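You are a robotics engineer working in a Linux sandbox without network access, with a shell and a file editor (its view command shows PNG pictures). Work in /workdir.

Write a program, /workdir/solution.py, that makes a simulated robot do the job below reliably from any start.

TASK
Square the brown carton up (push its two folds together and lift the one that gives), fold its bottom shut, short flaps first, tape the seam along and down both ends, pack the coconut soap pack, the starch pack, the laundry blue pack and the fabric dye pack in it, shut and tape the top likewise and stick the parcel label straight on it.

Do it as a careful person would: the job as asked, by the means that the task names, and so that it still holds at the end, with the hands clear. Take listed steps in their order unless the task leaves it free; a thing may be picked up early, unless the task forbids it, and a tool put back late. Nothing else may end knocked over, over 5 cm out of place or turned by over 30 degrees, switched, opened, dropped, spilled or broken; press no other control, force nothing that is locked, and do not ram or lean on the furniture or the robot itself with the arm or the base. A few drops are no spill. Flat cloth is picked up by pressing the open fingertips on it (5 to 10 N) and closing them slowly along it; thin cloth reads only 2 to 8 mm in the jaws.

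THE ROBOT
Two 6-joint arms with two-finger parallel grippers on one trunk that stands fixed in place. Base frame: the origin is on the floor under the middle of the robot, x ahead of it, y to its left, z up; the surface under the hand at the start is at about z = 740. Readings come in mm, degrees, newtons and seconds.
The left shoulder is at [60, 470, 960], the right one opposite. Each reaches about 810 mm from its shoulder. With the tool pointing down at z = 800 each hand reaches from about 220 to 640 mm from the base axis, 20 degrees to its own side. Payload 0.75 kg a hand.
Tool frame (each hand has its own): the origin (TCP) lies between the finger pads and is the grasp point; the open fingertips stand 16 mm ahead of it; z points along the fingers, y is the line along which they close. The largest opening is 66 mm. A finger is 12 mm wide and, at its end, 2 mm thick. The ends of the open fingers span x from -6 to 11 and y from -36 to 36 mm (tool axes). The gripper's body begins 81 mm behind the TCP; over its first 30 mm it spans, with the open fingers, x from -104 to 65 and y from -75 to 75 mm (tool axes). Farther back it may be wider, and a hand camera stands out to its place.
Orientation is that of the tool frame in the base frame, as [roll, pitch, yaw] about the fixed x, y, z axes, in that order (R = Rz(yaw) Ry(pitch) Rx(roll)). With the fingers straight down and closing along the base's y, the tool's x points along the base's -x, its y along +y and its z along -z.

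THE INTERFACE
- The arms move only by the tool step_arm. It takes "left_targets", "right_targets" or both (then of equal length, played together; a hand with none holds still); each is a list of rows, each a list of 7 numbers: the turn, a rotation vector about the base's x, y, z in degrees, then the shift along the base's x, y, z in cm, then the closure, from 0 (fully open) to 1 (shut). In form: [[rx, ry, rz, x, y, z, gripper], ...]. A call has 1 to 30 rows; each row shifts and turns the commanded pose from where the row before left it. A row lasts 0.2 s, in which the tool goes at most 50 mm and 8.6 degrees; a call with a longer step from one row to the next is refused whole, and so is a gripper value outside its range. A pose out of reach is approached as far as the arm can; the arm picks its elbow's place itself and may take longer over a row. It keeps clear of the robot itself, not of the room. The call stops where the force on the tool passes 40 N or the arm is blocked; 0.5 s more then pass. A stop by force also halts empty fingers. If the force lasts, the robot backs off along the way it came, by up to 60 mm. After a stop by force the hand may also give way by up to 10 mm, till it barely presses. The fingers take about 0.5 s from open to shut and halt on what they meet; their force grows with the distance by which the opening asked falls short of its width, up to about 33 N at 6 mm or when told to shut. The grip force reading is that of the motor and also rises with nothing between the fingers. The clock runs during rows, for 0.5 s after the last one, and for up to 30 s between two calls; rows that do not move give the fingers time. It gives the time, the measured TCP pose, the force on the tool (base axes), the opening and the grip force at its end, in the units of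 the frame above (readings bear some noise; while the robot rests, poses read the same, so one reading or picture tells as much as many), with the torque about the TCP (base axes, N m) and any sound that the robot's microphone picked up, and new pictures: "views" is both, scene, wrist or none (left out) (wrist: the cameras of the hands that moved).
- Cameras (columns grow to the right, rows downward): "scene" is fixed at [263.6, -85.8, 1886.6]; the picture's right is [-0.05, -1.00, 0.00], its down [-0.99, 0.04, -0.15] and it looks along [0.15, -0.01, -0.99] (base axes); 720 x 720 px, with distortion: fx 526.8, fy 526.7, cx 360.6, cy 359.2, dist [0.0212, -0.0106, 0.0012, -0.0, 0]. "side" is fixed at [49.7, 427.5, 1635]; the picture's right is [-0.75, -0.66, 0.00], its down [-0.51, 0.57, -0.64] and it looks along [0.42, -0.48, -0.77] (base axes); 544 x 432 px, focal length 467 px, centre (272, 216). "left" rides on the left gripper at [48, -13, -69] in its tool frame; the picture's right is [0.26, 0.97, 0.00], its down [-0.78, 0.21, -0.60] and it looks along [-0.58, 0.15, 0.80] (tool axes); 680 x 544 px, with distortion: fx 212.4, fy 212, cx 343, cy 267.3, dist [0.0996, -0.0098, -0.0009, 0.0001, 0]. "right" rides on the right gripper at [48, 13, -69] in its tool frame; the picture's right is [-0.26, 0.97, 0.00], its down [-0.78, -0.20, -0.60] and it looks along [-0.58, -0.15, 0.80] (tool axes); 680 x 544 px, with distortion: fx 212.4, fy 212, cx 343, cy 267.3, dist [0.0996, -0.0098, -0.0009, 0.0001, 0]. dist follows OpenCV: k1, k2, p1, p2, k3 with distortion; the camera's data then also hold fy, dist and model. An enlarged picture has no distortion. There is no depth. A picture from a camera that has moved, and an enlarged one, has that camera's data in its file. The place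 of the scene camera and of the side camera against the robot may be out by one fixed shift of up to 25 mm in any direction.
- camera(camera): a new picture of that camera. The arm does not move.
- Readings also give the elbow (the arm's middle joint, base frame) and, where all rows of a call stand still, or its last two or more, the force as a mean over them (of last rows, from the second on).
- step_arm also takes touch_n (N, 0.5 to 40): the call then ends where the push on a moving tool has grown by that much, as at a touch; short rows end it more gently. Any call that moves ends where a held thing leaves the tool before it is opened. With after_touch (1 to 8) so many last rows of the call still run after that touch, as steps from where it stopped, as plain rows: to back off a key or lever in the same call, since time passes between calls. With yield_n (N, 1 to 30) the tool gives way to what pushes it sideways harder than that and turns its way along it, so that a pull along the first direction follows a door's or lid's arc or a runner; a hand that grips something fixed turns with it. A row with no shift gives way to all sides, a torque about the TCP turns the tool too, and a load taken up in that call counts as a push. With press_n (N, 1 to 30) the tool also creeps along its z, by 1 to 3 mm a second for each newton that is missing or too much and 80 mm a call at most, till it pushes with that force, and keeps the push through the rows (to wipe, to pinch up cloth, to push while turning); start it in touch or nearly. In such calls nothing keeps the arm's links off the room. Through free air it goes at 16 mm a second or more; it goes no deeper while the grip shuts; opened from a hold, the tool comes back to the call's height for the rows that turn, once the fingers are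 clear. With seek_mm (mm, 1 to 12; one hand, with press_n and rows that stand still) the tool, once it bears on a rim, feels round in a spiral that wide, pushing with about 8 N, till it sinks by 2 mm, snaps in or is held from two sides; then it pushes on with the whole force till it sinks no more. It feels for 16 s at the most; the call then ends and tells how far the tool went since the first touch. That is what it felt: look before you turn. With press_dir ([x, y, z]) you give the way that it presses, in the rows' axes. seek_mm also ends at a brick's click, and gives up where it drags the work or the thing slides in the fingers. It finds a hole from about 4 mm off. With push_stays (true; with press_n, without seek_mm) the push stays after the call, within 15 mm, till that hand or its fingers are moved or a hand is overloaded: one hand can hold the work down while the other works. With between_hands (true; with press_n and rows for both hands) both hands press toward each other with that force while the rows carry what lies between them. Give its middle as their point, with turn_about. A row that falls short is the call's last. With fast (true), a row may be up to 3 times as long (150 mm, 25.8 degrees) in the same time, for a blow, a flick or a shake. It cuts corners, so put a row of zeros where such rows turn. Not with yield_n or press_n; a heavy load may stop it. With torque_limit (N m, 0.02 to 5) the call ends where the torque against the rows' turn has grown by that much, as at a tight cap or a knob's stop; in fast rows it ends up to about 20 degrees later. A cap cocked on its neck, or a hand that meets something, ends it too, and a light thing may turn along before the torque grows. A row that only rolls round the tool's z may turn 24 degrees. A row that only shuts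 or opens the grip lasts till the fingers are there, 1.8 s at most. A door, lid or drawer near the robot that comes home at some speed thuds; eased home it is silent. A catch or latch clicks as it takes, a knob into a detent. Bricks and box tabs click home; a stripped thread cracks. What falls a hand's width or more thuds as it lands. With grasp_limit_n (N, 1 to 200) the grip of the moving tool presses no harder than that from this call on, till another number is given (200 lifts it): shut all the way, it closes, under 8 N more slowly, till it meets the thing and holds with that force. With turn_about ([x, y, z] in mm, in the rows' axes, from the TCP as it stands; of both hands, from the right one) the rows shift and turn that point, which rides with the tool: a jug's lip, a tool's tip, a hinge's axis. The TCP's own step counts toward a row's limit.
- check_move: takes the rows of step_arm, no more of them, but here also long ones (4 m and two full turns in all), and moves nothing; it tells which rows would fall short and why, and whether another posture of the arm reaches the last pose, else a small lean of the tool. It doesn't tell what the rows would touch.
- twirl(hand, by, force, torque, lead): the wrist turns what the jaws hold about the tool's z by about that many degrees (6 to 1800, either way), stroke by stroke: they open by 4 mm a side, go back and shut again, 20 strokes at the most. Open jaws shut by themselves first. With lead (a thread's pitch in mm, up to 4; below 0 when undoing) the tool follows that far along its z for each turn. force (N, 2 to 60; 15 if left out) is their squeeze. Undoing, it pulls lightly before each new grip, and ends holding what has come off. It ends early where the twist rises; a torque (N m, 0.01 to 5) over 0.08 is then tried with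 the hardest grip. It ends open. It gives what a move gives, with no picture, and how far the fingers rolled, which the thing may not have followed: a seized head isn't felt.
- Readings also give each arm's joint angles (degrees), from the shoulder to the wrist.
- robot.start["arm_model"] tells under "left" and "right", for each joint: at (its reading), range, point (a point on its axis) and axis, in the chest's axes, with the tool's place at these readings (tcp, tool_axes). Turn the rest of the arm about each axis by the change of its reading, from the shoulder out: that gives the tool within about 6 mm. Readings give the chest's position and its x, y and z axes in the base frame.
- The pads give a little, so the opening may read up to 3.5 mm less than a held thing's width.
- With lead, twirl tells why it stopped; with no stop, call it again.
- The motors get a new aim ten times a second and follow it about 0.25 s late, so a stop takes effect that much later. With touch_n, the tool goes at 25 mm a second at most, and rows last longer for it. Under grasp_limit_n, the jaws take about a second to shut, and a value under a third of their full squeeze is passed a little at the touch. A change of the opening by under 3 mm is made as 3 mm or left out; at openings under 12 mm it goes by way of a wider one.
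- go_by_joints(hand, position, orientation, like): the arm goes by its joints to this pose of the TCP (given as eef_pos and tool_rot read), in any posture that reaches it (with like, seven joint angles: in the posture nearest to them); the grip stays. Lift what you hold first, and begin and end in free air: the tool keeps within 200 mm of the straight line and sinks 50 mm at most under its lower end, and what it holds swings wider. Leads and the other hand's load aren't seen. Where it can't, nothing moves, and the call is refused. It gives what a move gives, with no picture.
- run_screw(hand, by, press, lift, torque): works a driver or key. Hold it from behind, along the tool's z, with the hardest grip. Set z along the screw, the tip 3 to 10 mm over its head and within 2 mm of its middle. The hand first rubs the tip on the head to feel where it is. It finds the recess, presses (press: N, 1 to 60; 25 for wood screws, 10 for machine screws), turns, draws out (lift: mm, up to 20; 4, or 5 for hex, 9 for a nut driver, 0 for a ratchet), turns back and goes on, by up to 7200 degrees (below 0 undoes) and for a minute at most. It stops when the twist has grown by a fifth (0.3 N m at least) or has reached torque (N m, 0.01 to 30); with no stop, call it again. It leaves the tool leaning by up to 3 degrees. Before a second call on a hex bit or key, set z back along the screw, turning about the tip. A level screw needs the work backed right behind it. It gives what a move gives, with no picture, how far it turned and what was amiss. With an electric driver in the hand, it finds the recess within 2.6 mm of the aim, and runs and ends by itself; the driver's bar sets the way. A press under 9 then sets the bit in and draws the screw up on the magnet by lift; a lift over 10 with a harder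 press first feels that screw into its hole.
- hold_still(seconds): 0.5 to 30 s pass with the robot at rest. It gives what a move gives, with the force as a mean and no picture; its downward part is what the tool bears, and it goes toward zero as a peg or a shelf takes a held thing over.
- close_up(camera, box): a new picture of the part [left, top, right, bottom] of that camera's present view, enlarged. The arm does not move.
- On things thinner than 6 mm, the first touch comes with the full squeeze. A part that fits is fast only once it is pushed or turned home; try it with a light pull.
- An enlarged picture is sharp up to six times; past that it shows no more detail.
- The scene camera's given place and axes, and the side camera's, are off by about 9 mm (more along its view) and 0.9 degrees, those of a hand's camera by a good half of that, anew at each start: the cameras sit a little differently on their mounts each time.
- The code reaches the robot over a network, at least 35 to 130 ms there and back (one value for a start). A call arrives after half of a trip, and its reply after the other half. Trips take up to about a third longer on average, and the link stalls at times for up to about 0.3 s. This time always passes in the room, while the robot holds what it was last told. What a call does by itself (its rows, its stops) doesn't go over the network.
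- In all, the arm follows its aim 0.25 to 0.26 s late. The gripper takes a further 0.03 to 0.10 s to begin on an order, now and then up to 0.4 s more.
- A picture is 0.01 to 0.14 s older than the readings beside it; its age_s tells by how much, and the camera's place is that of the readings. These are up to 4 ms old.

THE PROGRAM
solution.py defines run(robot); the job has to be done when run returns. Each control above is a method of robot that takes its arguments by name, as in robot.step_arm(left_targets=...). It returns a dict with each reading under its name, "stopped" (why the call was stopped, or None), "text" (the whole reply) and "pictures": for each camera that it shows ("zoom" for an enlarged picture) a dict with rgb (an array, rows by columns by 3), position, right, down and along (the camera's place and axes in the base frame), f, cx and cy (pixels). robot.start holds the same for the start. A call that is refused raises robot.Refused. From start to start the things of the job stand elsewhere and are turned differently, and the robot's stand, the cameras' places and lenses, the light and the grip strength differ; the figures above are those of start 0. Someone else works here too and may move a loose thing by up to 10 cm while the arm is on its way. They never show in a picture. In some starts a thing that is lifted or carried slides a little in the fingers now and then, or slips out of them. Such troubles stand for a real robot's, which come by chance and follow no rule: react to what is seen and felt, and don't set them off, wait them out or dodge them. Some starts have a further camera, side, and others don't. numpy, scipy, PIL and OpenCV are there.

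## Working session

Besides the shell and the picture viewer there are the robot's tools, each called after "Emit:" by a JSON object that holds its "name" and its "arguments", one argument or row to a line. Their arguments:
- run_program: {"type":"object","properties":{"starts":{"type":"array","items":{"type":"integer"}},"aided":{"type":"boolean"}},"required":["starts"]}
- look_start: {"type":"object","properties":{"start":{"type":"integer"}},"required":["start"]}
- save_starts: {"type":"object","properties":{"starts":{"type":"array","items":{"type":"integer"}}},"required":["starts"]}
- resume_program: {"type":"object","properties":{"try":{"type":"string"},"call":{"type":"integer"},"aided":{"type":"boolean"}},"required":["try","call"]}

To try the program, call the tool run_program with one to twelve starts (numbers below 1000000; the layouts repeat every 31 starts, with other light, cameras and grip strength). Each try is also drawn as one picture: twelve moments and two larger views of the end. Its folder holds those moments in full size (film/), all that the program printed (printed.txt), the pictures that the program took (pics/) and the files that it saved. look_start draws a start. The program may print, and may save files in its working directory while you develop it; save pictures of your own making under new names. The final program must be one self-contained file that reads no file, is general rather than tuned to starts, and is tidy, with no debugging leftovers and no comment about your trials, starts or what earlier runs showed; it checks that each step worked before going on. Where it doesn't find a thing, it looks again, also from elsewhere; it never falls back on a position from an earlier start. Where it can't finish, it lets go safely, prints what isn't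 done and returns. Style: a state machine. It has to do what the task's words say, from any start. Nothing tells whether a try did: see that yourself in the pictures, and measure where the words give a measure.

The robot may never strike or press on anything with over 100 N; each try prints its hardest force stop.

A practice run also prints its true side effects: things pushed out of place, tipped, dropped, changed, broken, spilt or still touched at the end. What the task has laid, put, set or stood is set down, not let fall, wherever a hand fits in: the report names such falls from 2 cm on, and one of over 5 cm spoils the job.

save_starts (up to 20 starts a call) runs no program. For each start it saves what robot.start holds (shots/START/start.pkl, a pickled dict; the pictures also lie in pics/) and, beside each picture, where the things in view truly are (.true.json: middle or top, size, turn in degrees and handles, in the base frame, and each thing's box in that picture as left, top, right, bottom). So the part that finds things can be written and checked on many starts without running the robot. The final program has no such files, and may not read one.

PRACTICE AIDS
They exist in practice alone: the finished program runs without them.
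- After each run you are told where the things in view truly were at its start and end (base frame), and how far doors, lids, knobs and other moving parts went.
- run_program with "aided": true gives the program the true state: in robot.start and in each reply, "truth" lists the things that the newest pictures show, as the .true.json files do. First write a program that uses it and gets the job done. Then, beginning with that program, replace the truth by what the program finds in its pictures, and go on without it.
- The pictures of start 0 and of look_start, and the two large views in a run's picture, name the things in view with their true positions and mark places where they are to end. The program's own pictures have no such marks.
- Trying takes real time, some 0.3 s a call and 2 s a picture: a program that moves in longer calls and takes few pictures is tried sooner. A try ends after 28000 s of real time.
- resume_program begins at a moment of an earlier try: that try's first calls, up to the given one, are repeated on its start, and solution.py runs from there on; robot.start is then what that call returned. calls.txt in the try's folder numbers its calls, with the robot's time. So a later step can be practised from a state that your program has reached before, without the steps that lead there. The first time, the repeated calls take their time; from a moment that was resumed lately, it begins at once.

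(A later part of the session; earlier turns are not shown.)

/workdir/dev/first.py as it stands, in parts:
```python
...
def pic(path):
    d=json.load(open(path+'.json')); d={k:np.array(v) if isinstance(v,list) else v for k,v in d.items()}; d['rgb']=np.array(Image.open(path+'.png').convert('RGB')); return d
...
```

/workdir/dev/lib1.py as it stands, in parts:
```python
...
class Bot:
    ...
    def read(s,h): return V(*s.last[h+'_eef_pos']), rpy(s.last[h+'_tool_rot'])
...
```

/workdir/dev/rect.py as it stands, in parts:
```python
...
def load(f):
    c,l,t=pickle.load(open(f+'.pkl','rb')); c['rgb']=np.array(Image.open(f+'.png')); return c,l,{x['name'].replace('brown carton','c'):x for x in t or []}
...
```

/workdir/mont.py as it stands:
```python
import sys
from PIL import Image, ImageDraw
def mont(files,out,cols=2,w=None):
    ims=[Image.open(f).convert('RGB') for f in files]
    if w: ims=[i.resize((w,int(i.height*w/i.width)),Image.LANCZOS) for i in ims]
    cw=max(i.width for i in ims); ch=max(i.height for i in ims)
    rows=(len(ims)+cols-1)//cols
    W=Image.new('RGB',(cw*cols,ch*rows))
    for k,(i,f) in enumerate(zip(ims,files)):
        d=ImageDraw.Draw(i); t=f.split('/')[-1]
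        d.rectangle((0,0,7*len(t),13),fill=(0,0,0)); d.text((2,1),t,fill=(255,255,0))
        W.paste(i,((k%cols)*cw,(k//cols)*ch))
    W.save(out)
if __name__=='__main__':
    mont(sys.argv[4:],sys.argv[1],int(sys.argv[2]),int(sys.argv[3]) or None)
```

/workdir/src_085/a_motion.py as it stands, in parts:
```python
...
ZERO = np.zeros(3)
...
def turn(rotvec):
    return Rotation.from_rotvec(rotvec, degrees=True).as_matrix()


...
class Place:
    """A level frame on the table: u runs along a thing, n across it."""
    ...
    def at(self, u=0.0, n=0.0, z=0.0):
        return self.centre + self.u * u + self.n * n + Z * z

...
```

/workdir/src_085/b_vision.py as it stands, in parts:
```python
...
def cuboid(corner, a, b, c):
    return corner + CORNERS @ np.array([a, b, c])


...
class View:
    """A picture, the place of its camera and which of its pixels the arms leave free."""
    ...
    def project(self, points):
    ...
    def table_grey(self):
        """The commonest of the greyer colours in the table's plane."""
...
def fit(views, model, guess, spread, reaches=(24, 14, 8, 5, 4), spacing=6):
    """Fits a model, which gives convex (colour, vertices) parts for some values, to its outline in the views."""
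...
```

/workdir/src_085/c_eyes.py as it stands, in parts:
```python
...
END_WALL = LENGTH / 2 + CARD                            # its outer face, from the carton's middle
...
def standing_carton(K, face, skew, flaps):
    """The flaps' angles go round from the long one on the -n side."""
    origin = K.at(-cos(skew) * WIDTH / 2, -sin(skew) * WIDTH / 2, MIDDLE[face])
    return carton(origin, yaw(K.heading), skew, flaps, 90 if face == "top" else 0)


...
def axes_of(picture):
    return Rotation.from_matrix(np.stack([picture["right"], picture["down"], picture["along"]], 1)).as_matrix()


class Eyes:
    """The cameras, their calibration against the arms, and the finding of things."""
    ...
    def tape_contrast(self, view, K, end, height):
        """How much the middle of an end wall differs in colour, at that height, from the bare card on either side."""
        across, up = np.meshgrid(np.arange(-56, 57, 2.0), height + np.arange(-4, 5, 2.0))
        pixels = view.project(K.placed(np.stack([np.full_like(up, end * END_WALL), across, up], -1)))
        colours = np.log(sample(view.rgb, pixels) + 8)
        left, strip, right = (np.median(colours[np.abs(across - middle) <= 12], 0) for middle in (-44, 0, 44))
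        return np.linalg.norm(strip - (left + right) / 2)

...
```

View /workdir/v/j1.png

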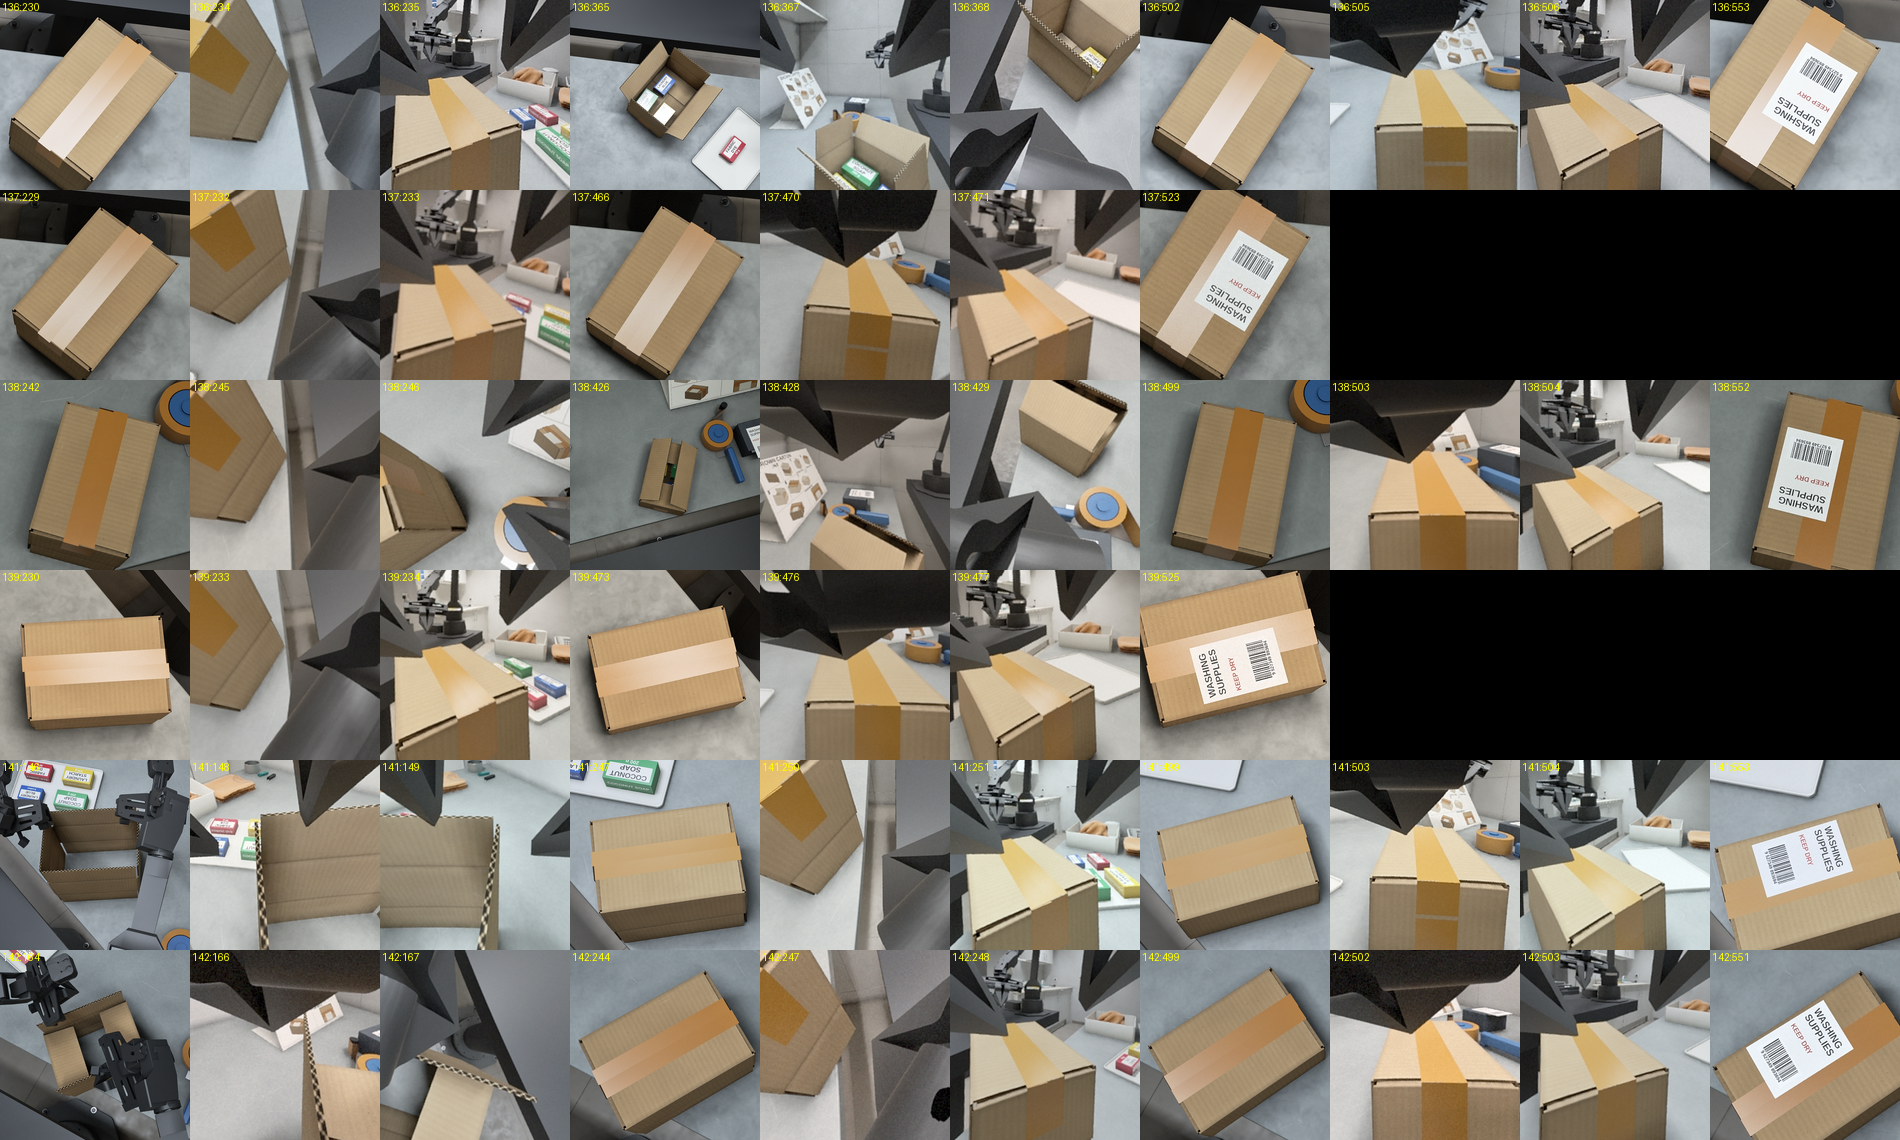

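View /workdir/v/j2.png

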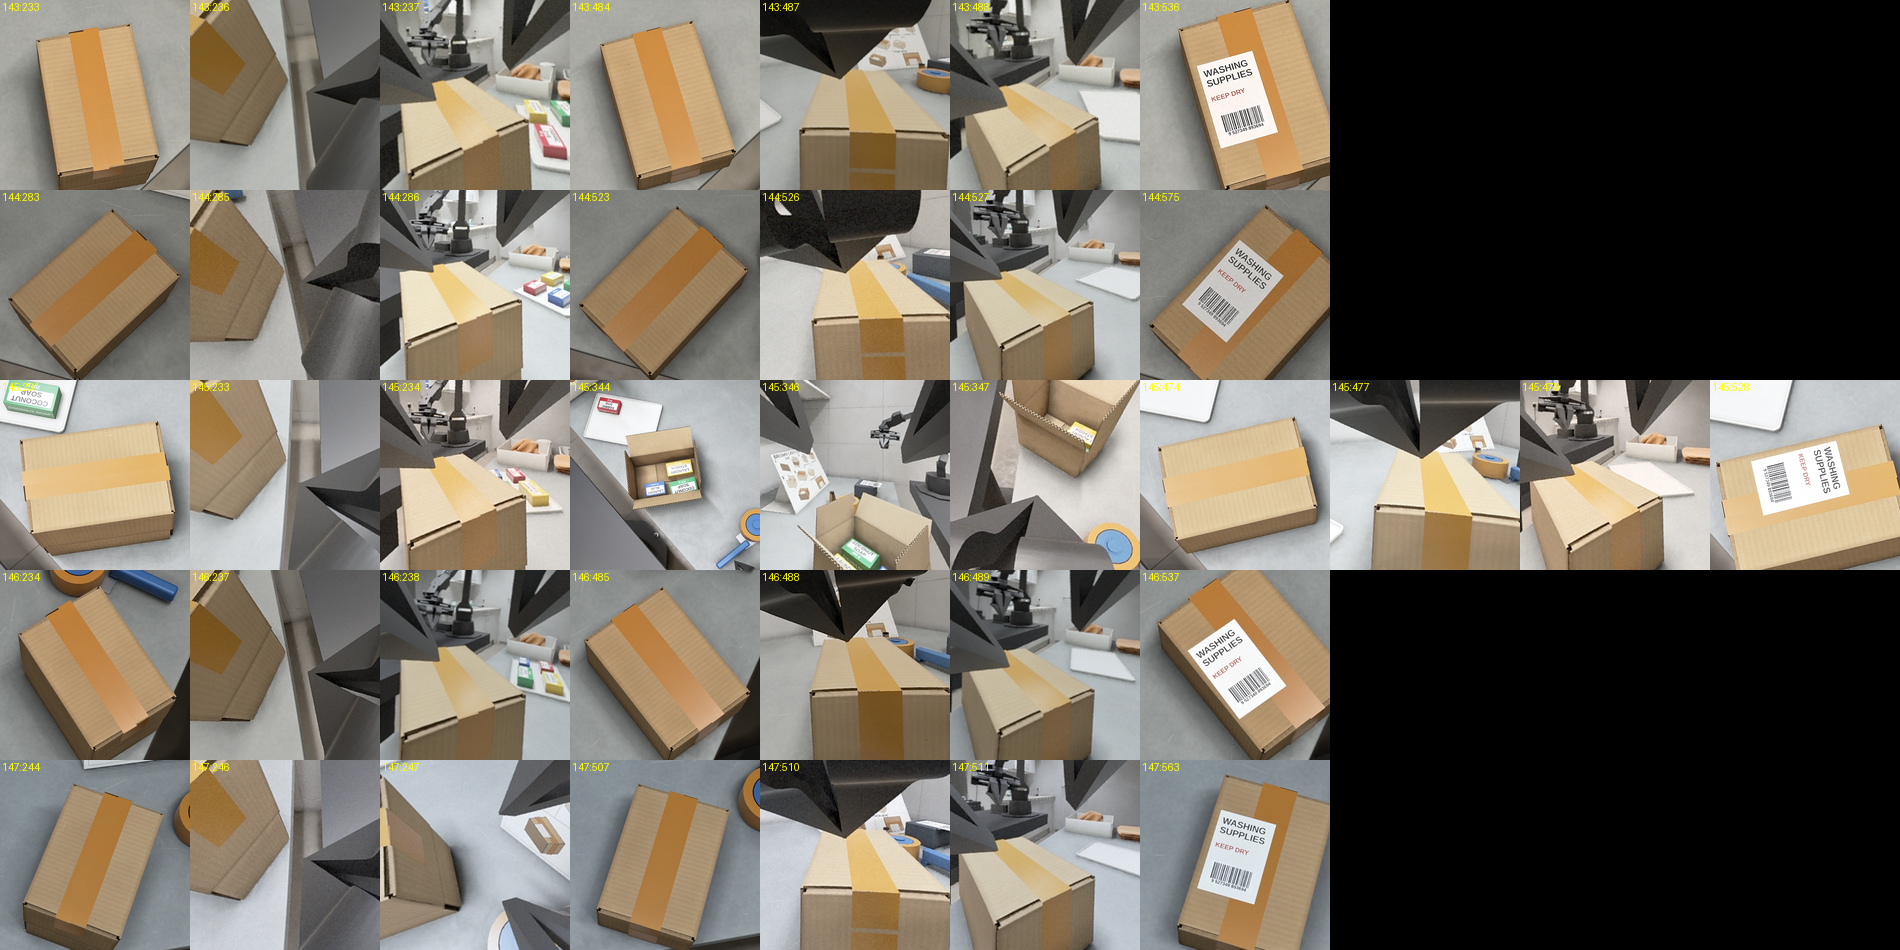

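```bash
cd /workdir
cat dev/x7.py; for r in runs/080_*; do echo $r $(sed -n '/== turn_over/,/== check_turn/p' $r/log.txt | grep "^#" | sed -n '3,4p' | sed 's/p\[[^]]*\]//g; s/ g[0-9]*//g'); done; sed -n '/== turn_over/,/== check_turn/p' runs/080_start121/log.txt
```

```text
class DevJob(Job): pass
def rolllog(job):
    s=job.body
    if not s.arms['left'].push.any() or not s.truth: return
    e=job.eyes; e.keep=False; v=e.look(['scene'],vec(380,-20,900),230)[0]; e.keep=True; Image.fromarray(np.clip(v.rgb,0,255).astype('u1')).save(f'g{s.n:03d}.png')
    c,u,w,n,skew=s.frame(); L=lambda h:np.array([u,n,w])@(s.pose(h)[0]-c); R=s.pose('left')[1]; Q=s.pose('right')[1]
    log('  roll',round(atan2(u[2],w[2])),'l',L('left').round(),'r',L('right').round(),'y.n',round(57*R[:,1]@n,1),round(57*Q[:,1]@n,1),'y',round(atan2(R[:,1]@w,R[:,1]@u)),round(atan2(Q[:,1]@w,Q[:,1]@u)))
TRACE['turn_over']=TRACE['replace_carton']=rolllog
def run(robot): drive(robot,STATE,until=lambda j,n:n=='spread_flaps')
runs/080_start105 #223 l e[-3 -2 -3] F[21 8 -8] r e[-3 2 8] F[-5 -13 -5] #224 l e[-3 -2 -1] F[-9 22 -1] r e[0 0 4] F[5 -5 0]
runs/080_start106 #215 l e[-3 -3 -2] F[19 9 -9] r e[-3 1 7] F[-4 -12 -6] #216 l e[-5 -5 4] F[-8 22 0] r e[-1 0 0] F[4 -4 0]
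runs/080_start107 #227 l e[-3 -3 -6] F[20 9 -8] r e[-2 3 6] F[-5 -13 -5] #228 l e[-4 -5 1] F[-6 20 0] r e[1 0 2] F[4 -5 0]
runs/080_start110 #224 l e[-1 -4 1] F[20 8 -7] r e[-2 2 4] F[-4 -12 -7] #225 l e[-1 -5 1] F[-9 22 -1] r e[-1 -1 2] F[6 -4 -4]
runs/080_start112 #210 l e[-2 -1 -3] F[20 12 -7] r e[-2 1 7] F[-5 -16 -5] #211 l e[-3 -2 1] F[-7 22 0] r e[0 0 3] F[5 -6 0]
runs/080_start117 #216 l e[-3 0 -6] F[18 13 -8] r e[-6 2 1] F[-6 -18 -6] #217 l e[-2 -4 0] F[-7 21 0] r e[-4 1 -5] F[4 -6 -5]
runs/080_start118 #220 l e[-1 -2 -3] F[21 8 -7] r e[-4 2 7] F[-3 -12 -4] #221 l e[-4 -3 0] F[-9 21 -1] r e[-2 -1 1] F[5 -4 0]
runs/080_start119 #302 l e[-1 0 -6] F[21 12 -8] r e[0 0 3] F[-3 -16 -3] #303 l e[-1 -1 1] F[-8 25 0] r e[0 0 1] F[4 -7 -1]
runs/080_start120 #213 l e[-1 -2 -6] F[21 10 -8] r e[-3 4 6] F[-8 -15 -5] #214 l e[-2 -3 -1] F[-6 22 0] r e[-3 3 2] F[4 -5 0]
runs/080_start121 #208 l e[-5 0 -3] F[19 11 -6] r e[-5 3 5] F[-6 -16 -1] #209 l e[-3 -2 0] F[-7 22 0] r e[-3 2 2] F[4 -5 0]
runs/080_start122 #206 l e[-2 0 -1] F[18 11 -8] r e[-1 2 4] F[-6 -16 -5] #207 l e[-3 -2 2] F[-5 22 0] r e[1 0 0] F[4 -4 -3]
runs/080_start123 #212 l e[-4 -3 -1] F[19 9 -8] r e[-4 1 6] F[-6 -14 -5] #213 l e[-4 -6 6] F[-7 20 1] r e[-1 -1 -1] F[6 -3 -4]
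== turn_over @197 t414
 conf#201 carton [380 -34] -32 [92 92 95 87 93] s0.74 d0.2 err [-0.1 -3.1] 0.2 | bB91 bW89 fB91 lB101 lW91 rB102 rW91
#202 l p[427 47 839] e[-3 -2 3] F[-4 3 3] g36 r p[330 -114 835] e[-1 0 -1] F[-8 -6 5] g0
#206 l p[420 36 835] e[-2 -1 -1] F[8 15 -5] g36 r p[336 -100 835] e[-2 2 -1] F[-17 -20 4] g0
#208 l p[401 65 942] e[-5 0 -3] F[19 11 -6] g36 r p[346 -83 950] e[-5 3 5] F[-6 -16 -1] g0
#209 l p[425 53 945] e[-3 -2 0] F[-7 22 0] g36 r p[340 -83 947] e[-3 2 2] F[4 -5 0] g0
#211 l p[422 53 835] e[-6 -1 -3] F[-4 22 4] g36 r p[339 -83 839] e[-5 2 1] F[-6 -11 5] g0
#212 l p[436 67 824] e[1 1 1] F[-12 6 2] g36 r p[334 -95 824] e[-3 2 1] F[8 8 -8] g0
#213 l p[445 82 954] e[1 1 -1] F[-3 0 -7] g36 r p[325 -109 957] e[-3 2 2] F[-3 0 -7] g0
== check_turn @213 t450
```

```bash
cd /workdir && ls runs/085_start140/pics | grep png | awk -F_ '$1>215' | tr '\n' ' '; P=runs/085_start140/pics; Z=$(ls $P/*_zoom.png | awk -F/ '{split($NF,a,"_"); if (a[1]>225) print}' | head -12); python3 mont.py v/a.png 6 280 $Z
```

```text
219_zoom.png 220_right.png 223_zoom.png 224_left.png 225_right.png 226_zoom.png 229_left.png 230_right.png 234_zoom.png 235_left.png 236_right.png 251_zoom.png 252_left.png 253_right.png 255_left.png 258_zoom.png 259_left.png 260_right.png 262_zoom.png 263_left.png 264_right.png 277_zoom.png 278_left.png 279_right.png 281_left.png 283_zoom.png 284_left.png 286_right.png 288_zoom.png 289_left.png 290_right.png 305_zoom.png 306_left.png 307_right.png 309_left.png 311_zoom.png 312_left.png 313_right.png 316_zoom.png 317_left.png 318_right.png 330_zoom.png 331_left.png 332_right.png 334_left.png 
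```

View /workdir/v/a.png

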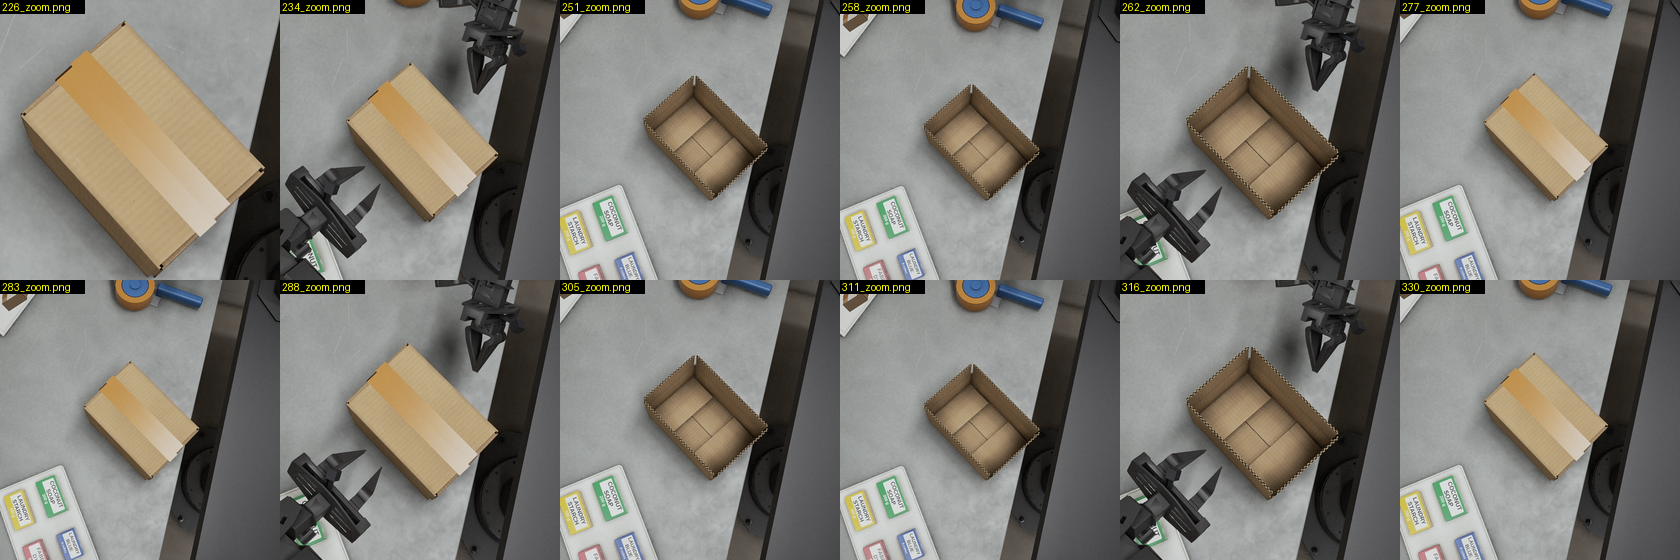

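```bash
cd /workdir && P=runs/085_start140/pics; python3 mont.py v/a.png 3 560 $P/229_left.png $P/255_left.png $P/281_left.png; cat dev/first.py | head -40; for r in runs/080_* runs/078_*; do echo $r $(sed -n '/== check_turn/,/== spread_flaps/p' $r/log.txt | grep -E "see#|taped" | cut -c1-110); done
```

```text
"""the first look for the flat carton, from a run's saved pictures"""
import sys,pickle,json
W='/workdir'; exec(''.join(open(W+f'/src/{n}.py').read() for n in ('a_motion','b_vision','c_eyes','d_job')))
from PIL import Image
np.set_printoptions(precision=2,suppress=True,linewidth=200)
def pic(path):
    d=json.load(open(path+'.json')); d={k:np.array(v) if isinstance(v,list) else v for k,v in d.items()}; d['rgb']=np.array(Image.open(path+'.png').convert('RGB')); return d
def job_of(st):
    class R: start=pickle.load(open(f'{W}/shots/{st}/start.pkl','rb'))
    return Job(R)
if __name__=='__main__':
    job=job_of(134); e=job.eyes; print(e.greys)
    p=pic(W+'/runs/082_start134/pics/005_zoom'); v=View('scene',p,*e.camera_place('scene',None)); v.grey=e.greys['scene']
    rgb=v.rgb/v.grey; hsv=cv2.cvtColor(rgb.astype('f4'),cv2.COLOR_RGB2HSV)
    print('card',v.rgb[330:360,400:480].mean((0,1)),np.percentile(hsv[270:440,370:520,0],[5,50,95]),np.percentile(v.map(BROWN)[1][270:440,370:520],[5,50,95]),'table',v.rgb[150:200,300:400].mean((0,1)),v.map(BROWN)[1][150:200,300:400].mean())
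    s=e.locate([v],[lying(FLAT,.2)],Place(450,40,-90),(150,240),range(-48,49,4)); print(s.place.centre,s.place.heading,s.doubt,s.support)
    Image.fromarray((np.clip(v.map(BROWN)[1]/.3,0,1)*255).astype('u1')).save(W+'/v/b.png')
runs/080_start105 see#232 carton [380 -12] -32 [89 2 0 3 0] s0.91 d0.2 err [-2.9 0.3] 0.2 | bW88 lW92 rW92 taped -1 32 0.398 foot 0.398 taped -1 147.0 0.042 foot 0.398
runs/080_start106 see#224 carton [381 -18] -32 [90 -1 1 4 -1] s0.93 d0.2 err [0.3 -0.2] 0.4 | bW89 lW91 rW91 taped -1 32 0.499 foot 0.499 taped -1 147.0 0.052 foot 0.499
runs/080_start107 see#236 carton [377 -14] -33 [91 -3 0 2 1] s0.80 d0.3 err [-1.4 1.7] -0.7 | bW89 lW91 rW91 taped -1 32 0.441 foot 0.441 taped -1 147.0 0.0 foot 0.441
runs/080_start110 see#233 carton [382 -15] -33 [90 -1 0 3 0] s0.91 d0.3 err [-1.1 1.5] -0.8 | bW89 lW91 taped -1 32 0.335 foot 0.335 taped -1 147.0 0.0 foot 0.335
runs/080_start112 see#219 carton [381 -15] -32 [90 0 0 1 0] s0.94 d0.2 err [0.5 1.1] 0.1 | bW89 lW91 rW91 taped -1 32 0.353 foot 0.353 taped -1 147.0 0.0 foot 0.353
runs/080_start117 see#225 carton [377 -11] -33 [89 -1 -1 -3 -2] s0.90 d0.3 err [-0.2 2.9] -1.3 | bW89 lW91 rW91 taped -1 32 0.361 foot 0.361 taped -1 147.0 0.0 foot 0.361
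runs/080_start118 see#229 carton [380 6] -31 [89 -2 0 5 0] s0.81 d0.2 err [-0.4 4.7] 0.8 | bW88 lW92 rW92 taped -1 32 0.472 foot 0.472 taped -1 147.0 0.022 foot 0.472
runs/080_start119 see#311 carton [383 -13] -31 [89 1 0 2 0] s0.97 d0.2 err [-0.2 -0.7] -0.3 | bW89 lW91 rW91 taped -1 32 0.407 foot 0.407 taped -1 147.0 0.056 foot 0.407
runs/080_start120 see#222 carton [379 -14] -32 [89 3 2 2 -1] s0.96 d0.2 err [0.2 0.8] 0.3 | bW88 lW92 rW92 taped -1 32 0.681 foot 0.681 taped -1 147.0 0.0 foot 0.681
runs/080_start121 see#217 carton [374 -13] -33 [90 0 1 3 -1] s0.87 d0.3 err [-0.6 -1. ] -0.2 | bW89 lW91 rW91 taped -1 32 0.659 foot 0.659 taped -1 147.0 0.0 foot 0.659
runs/080_start122 see#215 carton [381 -16] -32 [90 0 1 2 0] s0.98 d0.2 err [0.1 0.4] -0.4 | bW89 lW91 rW91 taped -1 32 0.537 foot 0.537 taped -1 147.0 0.043 foot 0.537
runs/080_start123 see#221 carton [379 -14] -31 [91 -2 0 4 2] s0.87 d0.2 err [-0.7 1.6] -0.2 | bW90 lW90 rW90 taped -1 32 0.835 foot 0.835 taped -1 147.0 0.022 foot 0.835
runs/078_start93 see#223 carton [380 -32] -32 [89 3 0 -1 1] s0.93 d0.2 err [-0.6 1.1] -0.2 | bW89 lW91 taped -1 32 0.379 foot 0.379 taped -1 147.0 0.007 foot 0.379
```

View /workdir/v/a.png

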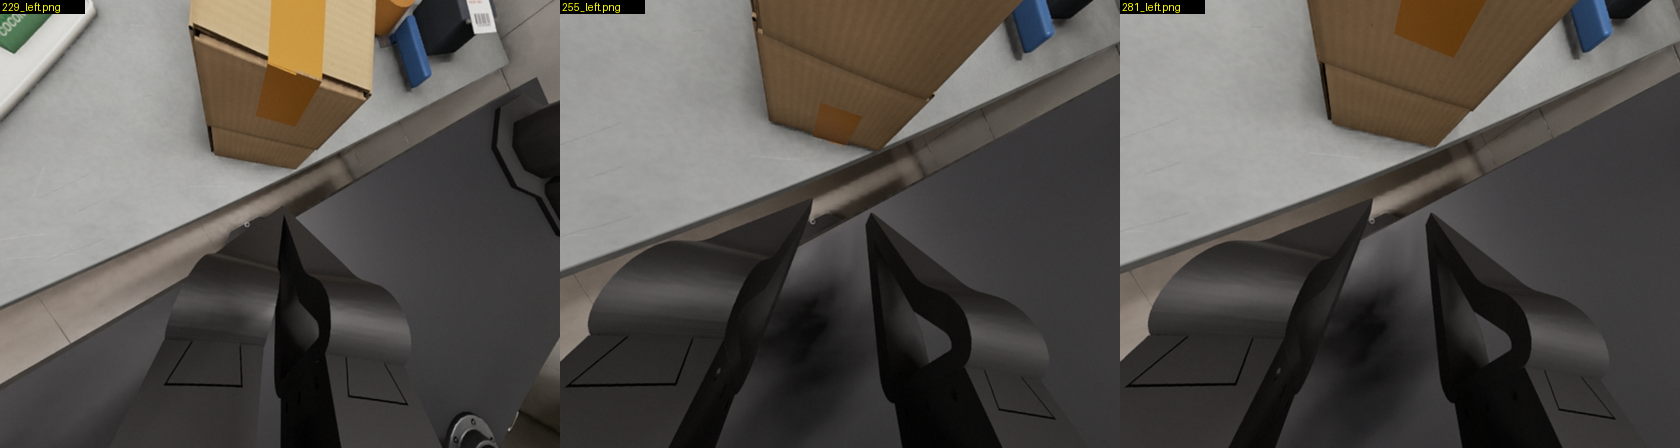

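```bash
cd /workdir && grep -n "def sample" -A8 src/b_vision.py; python3 - <<'E'
import glob,re,numpy as np
up,down=[],[]
for f in glob.glob('runs/*/log.txt'):
    st=''
    for l in open(f):
        if l.startswith('=='): st=l.split()[1]
        m=re.match(r'\s*taped -1 (\S+) (\S+) foot (\S+)',l)
        if not m: continue
        if st=='check_seam' and float(m[1])>140: down.append((float(m[3]),f[5:-8]))
        if st=='check_turn' and m[1]=='32': up.append((float(m[3]),f[5:-8]))
print('bottom up, foot:',len(down),sorted(down)[-6:]); print('after turn, foot:',len(up),sorted(up)[:6])
E
cat > dev/foot.py <<'E'
"""check_turn's picture in tidy runs: fit the carton in that one picture, then the contrast at foot and head"""
import glob,os,sys
exec(open('/workdir/dev/first.py').read().split("if __name__")[0])
def measure(f,K0=Place(380,-15,-32)):
    p=pic(f[:-4]); v=View('left',p,p['position'],axes_of(p)); v.grey=v.table_grey()
    v.free[185:]=0
    best=None
    for dx,dy in product((-20,0,20),repeat=2):
        r=fit([v],lambda x:[(c,(q-K0.centre)@turn(x[3:6]).T+K0.centre+Z*x[6]) if isinstance(q,np.ndarray) else (c,q) for c,q in standing_carton(Place(*x[:3]),'top',90,(0,0,0,0))],[380+dx,-15+dy,-32,0,0,0,0],[30,30,6,2,2,1,10],(24,14,8,5,4),6)
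        if best is None or r.support>best.support: best=r
    return v,best
if __name__=='__main__':
    print(type(cuboid(ZERO,X,Y,Z)),type(cuboid(ZERO,X,Y,Z)[0]))
E
python3 dev/foot.py; sed -n 1,110p src/b_vision.py
```

```text
26:def sample(image, pixels):
27-    """The image's values at an array (rows by columns by 2) of pixel positions; zero outside it."""
28-    return cv2.remap(image, pixels.astype(np.float32), None, cv2.INTER_LINEAR)
29-
30-
31-class View:
32-    """A picture, the place of its camera and which of its pixels the arms leave free."""
33-
34-    def __init__(self, camera, picture, position, axes_):
bottom up, foot: 23 [(0.041, '081_start121'), (0.05, '075_start93'), (0.05, '080_start117'), (0.054, '081_start105'), (0.069, '080_start105'), (1.952, '075_start94')]
after turn, foot: 27 [(0.066, '075_start103'), (0.066, '075_start94'), (0.067, '075_start96'), (0.075, '075_start94'), (0.083, '075_start103'), (0.104, '075_start93')]
<class 'numpy.ndarray'> <class 'numpy.ndarray'>


# ------------------------------------------------------------------ pictures

Colour = namedtuple("Colour", "hues plain full")
Colour.__doc__ = "A colour's range of hues, and how strongly a bare background and the colour itself show it."
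BROWN, BLUE, WHITE = Colour((14, 42), 0.06, 0.2), Colour((195, 245), 0.03, 0.15), Colour(None, 0.5, 0.9)
GREEN, YELLOW, RED = Colour((100, 165), 0.03, 0.11), Colour((39.5, 70), 0.04, 0.17), Colour((-30, 12), 0.03, 0.15)
CORNERS = np.array([(a, b, c) for a in (0, 1) for b in (0, 1) for c in (0, 1)], float)
Edges = namedtuple("Edges", "view ends share target normal scale tried")
Edges.__doc__ = "Points of an outline (each between two vertices of a model) and where a picture shows them."
Fit = namedtuple("Fit", "values doubt support edges")
Fit.__doc__ = "The fitted values, their uncertainty, the share of the outline in view that agrees (nan if hidden), and the edges."


def cuboid(corner, a, b, c):
    return corner + CORNERS @ np.array([a, b, c])


def cylinder(centre, axes_, radius, half):
    a = np.arange(0, 360, 15)
    rim = centre + radius * (np.outer(cos(a), axes_[:, 0]) + np.outer(sin(a), axes_[:, 1]))
    return np.concatenate([rim + axes_[:, 2] * half, rim - axes_[:, 2] * half])


def sample(image, pixels):
    """The image's values at an array (rows by columns by 2) of pixel positions; zero outside it."""
    return cv2.remap(image, pixels.astype(np.float32), None, cv2.INTER_LINEAR)


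class View:
    """A picture, the place of its camera and which of its pixels the arms leave free."""

    def __init__(self, camera, picture, position, axes_):
        self.camera, self.position, self.axes = camera, position, axes_
        self.rgb = cv2.GaussianBlur(picture["rgb"].astype(np.float32), (0, 0), 0.7)
        self.focal, self.centre = vec(picture["f"], picture.get("fy", picture["f"])), vec(picture["cx"], picture["cy"])
        self.distortion = picture.get("dist", np.zeros(5))
        self.free = np.pad(np.ones(np.subtract(self.rgb.shape[:2], 4), np.float32), 2)
        self.grey, self.maps = vec(150, 150, 150), {}

    def rays(self, points):
        """The points on the plane one unit ahead of the camera, and their depths."""
        c = (points - self.position) @ self.axes
        return c[..., :2] / np.maximum(c[..., 2:], 1.0), c[..., 2]

    def project(self, points):
        xy = self.rays(points)[0]
        xy = xy * np.minimum(1, 2.4 / (np.linalg.norm(xy, axis=-1, keepdims=True) + 1e-9))
        k1, k2, p1, p2, k3 = self.distortion
        x, y = xy[..., 0], xy[..., 1]
        r = x * x + y * y
        radial = 1 + r * (k1 + r * (k2 + r * k3))
        bent = (x * radial + 2 * p1 * x * y + p2 * (r + 2 * x * x), y * radial + p1 * (r + 2 * y * y) + 2 * p2 * x * y)
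        return np.stack(bent, -1) * self.focal + self.centre - 0.5

    def hide(self, vertices):
        """Marks the pixels behind a convex body as not free."""
        points = (vertices[:, None] + (vertices - vertices[:, None]) * vec(0, 0.25, 0.5)[:, None, None, None]).reshape(-1, 3)
        points = points[self.rays(points)[1] > 4]
        if len(points) > 2:
            cv2.fillConvexPoly(self.free, cv2.convexHull(self.project(points).astype(np.int32)), 0.0)

    def table_grey(self):
        """The commonest of the greyer colours in the table's plane."""
        grid = np.stack(np.meshgrid(np.arange(290, 640, 8.0), np.arange(-600, 500, 8.0), [TABLE]), -1)[:, :, 0]
        pixels = self.project(grid)
        colours = sample(self.rgb, pixels)[sample(self.free, pixels) > 0.99] + 8
        chroma = np.log(colours / colours.mean(1, keepdims=True))
        middle = ZERO
        for share in (40, 40, 30):
            off = np.linalg.norm(chroma - middle, axis=1)
            middle = np.median(chroma[off <= np.percentile(off, share)], 0)
        colours = colours[off <= np.percentile(off, share)]
        return np.median(colours, 0) - 8

    def map(self, colour):
        """How much of the colour each pixel has, and that as a share of the pixel's brightness."""
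        if colour not in self.maps:
            rgb = self.rgb / self.grey.astype(np.float32)
            most, least = rgb.max(2), rgb.min(2)
            if colour.hues:
                off = np.abs(wrap(cv2.cvtColor(rgb, cv2.COLOR_RGB2HSV)[..., 0] - sum(colour.hues) / 2))
                amount = (most - least) * np.clip((np.ptp(colour.hues) / 2 - off) / 4 + 0.5, 0, 1).astype(np.float32)
                self.maps[colour] = amount, amount / (most + least + 0.15)
            else:
                self.maps[colour] = (least / np.percentile(least, 99.5),) * 2
        return self.maps[colour]

    def evidence(self, colour, points):
        """For a grid of points: 1 where they have the colour, -1 where they lack it, 0 where they aren't seen."""
        pixels = self.project(points)
        share = (sample(self.map(colour)[1], pixels) - colour.plain) / (colour.full - colour.plain)
        return (2 * np.clip(share, 0, 1) - 1) * sample(self.free, pixels) * (self.rays(points)[1] > 10)

    def outline(self, parts, colour, spacing):
        """Points on the joint outline of a model's parts of one colour, as pairs of vertices and shares between them."""
        vertices = np.concatenate([part for _, part in parts])
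        flat, depth = self.rays(vertices)
        hulls, first = [], 0
        for tint, part in parts:
            own = np.arange(first, first + len(part))
            first += len(part)
            if depth[own].min() > 10:
                hulls.append((tint, own[cv2.convexHull(flat[own].astype(np.float32), returnPoints=False)[:, 0]]))
        rows = []
        for index, (tint, hull) in enumerate(hulls):
            for a, b in zip(hull, np.roll(hull, -1)):
                count = int(round(np.linalg.norm(vertices[a] - vertices[b]) / spacing)) if tint == colour else 0
                rows += [(index, a, b, (k + 0.5) / count) for k in range(count)]
```

```bash
cd /workdir && grep -E "^== (check_turn|turn_over)|taped -1 (32|147)|  T .*'c'" runs/075_start*/log.txt | cut -c6-150 | sed 's/log.txt//' | grep -A3 check_turn | grep -E "taped|T " | cut -c1-140 | head -30
cat > dev/foot.py <<'E'
"""check_turn's picture in tidy runs: fit the carton in that one picture, then the contrast at foot and head"""
import glob,os,sys
exec(open('/workdir/dev/first.py').read().split("if __name__")[0])
def measure(f):
    p=pic(f[:-4]); v=View('left',p,p['position'].copy(),axes_of(p)); v.free[215:]=0
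    K0=Place(380,-15,-32); c0=K0.at(z=50)
    def model(x): return [(c,(q-c0)@turn(x[:3]).T+c0+x[3:]) for c,q in standing_carton(K0,'top',90,(0,0,0,0))]
    best=None
    for dx,dy in product((-22,0,22),repeat=2):
        r=fit([v],model,[0,0,0,dx,dy,0],[3,3,5,30,30,12],(24,14,8,5,4),6)
        if best is None or np.nan_to_num(r.support)>np.nan_to_num(best.support): best=r
    T=turn(best.values[:3]); v.position=T.T@(v.position-c0-best.values[3:])+c0; v.axes=T.T@v.axes
    rows=[v.project(K0.at(-END_WALL,n,147))[1] for n in (-44,0,44)]
    return best.support,Eyes.tape_contrast(None,v,K0,-1,32),Eyes.tape_contrast(None,v,K0,-1,147),np.round(rows)
def turn_pictures(d):
    P={int(os.path.basename(f)[:3]):f for f in sorted(glob.glob(d+'/pics/*.png'))}
    out=[]
    for n,f in P.items():
        if f.endswith('left.png') and n>150:
            pos=json.load(open(f[:-3]+'json'))['position']
            if 925<pos[2]<1000 and pos[0]<300 and pos[1]>40: out.append((n,f))
    return out
for d in sys.argv[1:]:
    L=turn_pictures(d); L=L if d.endswith('140') else L[:1]
    for n,f in L: s,a,b,r=measure(f); print(d[5:],n,f's{s:.2f} foot {a:.2f} head {b:.2f} head rows {r}')
E
timeout 400 python3 dev/foot.py runs/085_start* runs/082_start12[4-79] runs/082_start13[0-35] runs/079_start*
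```

```text
075_start103/: taped -1 32 0.117 foot 0.117
075_start103/: taped -1 147.0 0.957 foot 0.117
075_start103/: taped -1 32 0.083 foot 0.083
075_start103/: taped -1 147.0 1.014 foot 0.083
075_start103/: taped -1 32 0.066 foot 0.066
075_start103/: taped -1 147.0 0.977 foot 0.066
075_start93/: taped -1 32 0.134 foot 0.134
075_start93/: taped -1 147.0 0.96 foot 0.134
075_start93/: taped -1 32 0.104 foot 0.104
075_start93/: taped -1 147.0 0.939 foot 0.104
075_start93/: taped -1 32 0.155 foot 0.155
075_start93/: taped -1 147.0 0.879 foot 0.155
075_start94/: taped -1 32 0.138 foot 0.138
075_start94/: taped -1 147.0 0.879 foot 0.138
075_start94/: taped -1 32 0.066 foot 0.066
075_start94/: taped -1 147.0 0.886 foot 0.066
075_start94/: taped -1 32 0.075 foot 0.075
075_start94/: taped -1 147.0 0.884 foot 0.075
075_start96/: taped -1 32 0.115 foot 0.115
075_start96/: taped -1 147.0 0.925 foot 0.115
075_start96/: taped -1 32 0.067 foot 0.067
075_start96/: taped -1 147.0 0.88 foot 0.067
075_start96/: taped -1 32 0.105 foot 0.105
075_start96/: taped -1 147.0 0.888 foot 0.105
085_start136 260 s0.86 foot 0.39 head 0.00 head rows [  -4.  -48. -111.]
085_start137 257 s0.86 foot 0.56 head 0.06 head rows [185. 203. 220.]
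085_start138 271 s0.85 foot 0.43 head 0.00 head rows [ -46. -106. -194.]
085_start139 258 s0.83 foot 0.44 head 0.00 head rows [ -62. -129. -226.]
085_start140 255 s0.87 foot 0.38 head 1.94 head rows [ 29. -11. -68.]
085_start140 281 s0.98 foot 0.02 head 1.66 head rows [ 51.  21. -22.]
085_start140 309 s0.87 foot 0.38 head 0.17 head rows [ 37.  -1. -55.]
085_start140 334 s0.98 foot 0.02 head 1.62 head rows [ 59.  31. -10.]
085_start141 276 s0.85 foot 0.38 head 0.00 head rows [ -16.  -60. -125.]
085_start142 273 s0.83 foot 0.66 head 0.00 head rows [ -60. -124. -218.]
085_start143 262 s0.86 foot 0.37 head 0.00 head rows [ -52. -112. -202.]
085_start144 309 s0.85 foot 0.45 head 0.00 head rows [ -32.  -86. -164.]
085_start145 256 s0.83 foot 0.40 head 0.07 head rows [172. 195. 215.]
085_start146 264 s0.85 foot 0.43 head 0.00 head rows [ -26.  -80. -161.]
085_start147 272 s0.84 foot 0.46 head 0.04 head rows [176. 197. 217.]
082_start124 260 s0.86 foot 0.44 head 0.02 head rows [185. 204. 221.]
082_start125 265 s0.91 foot 0.74 head 0.01 head rows [179. 200. 219.]
082_start126 257 s0.89 foot 0.85 head 0.04 head rows [164. 187. 208.]
082_start127 275 s0.87 foot 0.39 head 0.00 head rows [  -5.  -51. -121.]
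082_start129 259 s0.85 foot 0.55 head 0.03 head rows [189. 209. 227.]
082_start130 261 s0.84 foot 0.53 head 0.03 head rows [180. 200. 219.]
082_start131 275 s0.83 foot 0.81 head 0.04 head rows [183. 203. 221.]
082_start132 277 s0.85 foot 0.53 head 0.01 head rows [172. 193. 211.]
082_start133 274 s0.86 foot 0.40 head 0.00 head rows [ -19.  -65. -132.]
082_start135 265 s0.89 foot 0.80 head 0.01 head rows [168. 190. 210.]
079_start105 271 s0.87 foot 0.41 head 0.01 head rows [167. 190. 211.]
079_start106 260 s0.85 foot 0.56 head 0.05 head rows [177. 197. 215.]
079_start107 276 s0.84 foot 0.44 head 0.00 head rows [ -11.  -57. -123.]
079_start108 258 s0.85 foot 0.46 head 0.00 head rows [-104. -180. -293.]
079_start109 259 s0.86 foot 0.40 head 0.00 head rows [ -62. -123. -213.]
079_start110 274 s0.82 foot 0.38 head 0.03 head rows [170. 193. 214.]
079_start111 268 s0.84 foot 0.87 head 0.02 head rows [178. 199. 219.]
079_start112 254 s0.88 foot 0.40 head 0.02 head rows [171. 194. 214.]
079_start113 275 s0.87 foot 0.46 head 0.05 head rows [171. 193. 213.]
079_start114 262 s0.85 foot 0.47 head 0.04 head rows [182. 202. 220.]
079_start115 284 s0.84 foot 0.40 head 2.04 head rows [   1.  -46. -113.]
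079_start116 282 s0.82 foot 0.47 head 0.00 head rows [ -95. -169. -278.]
```

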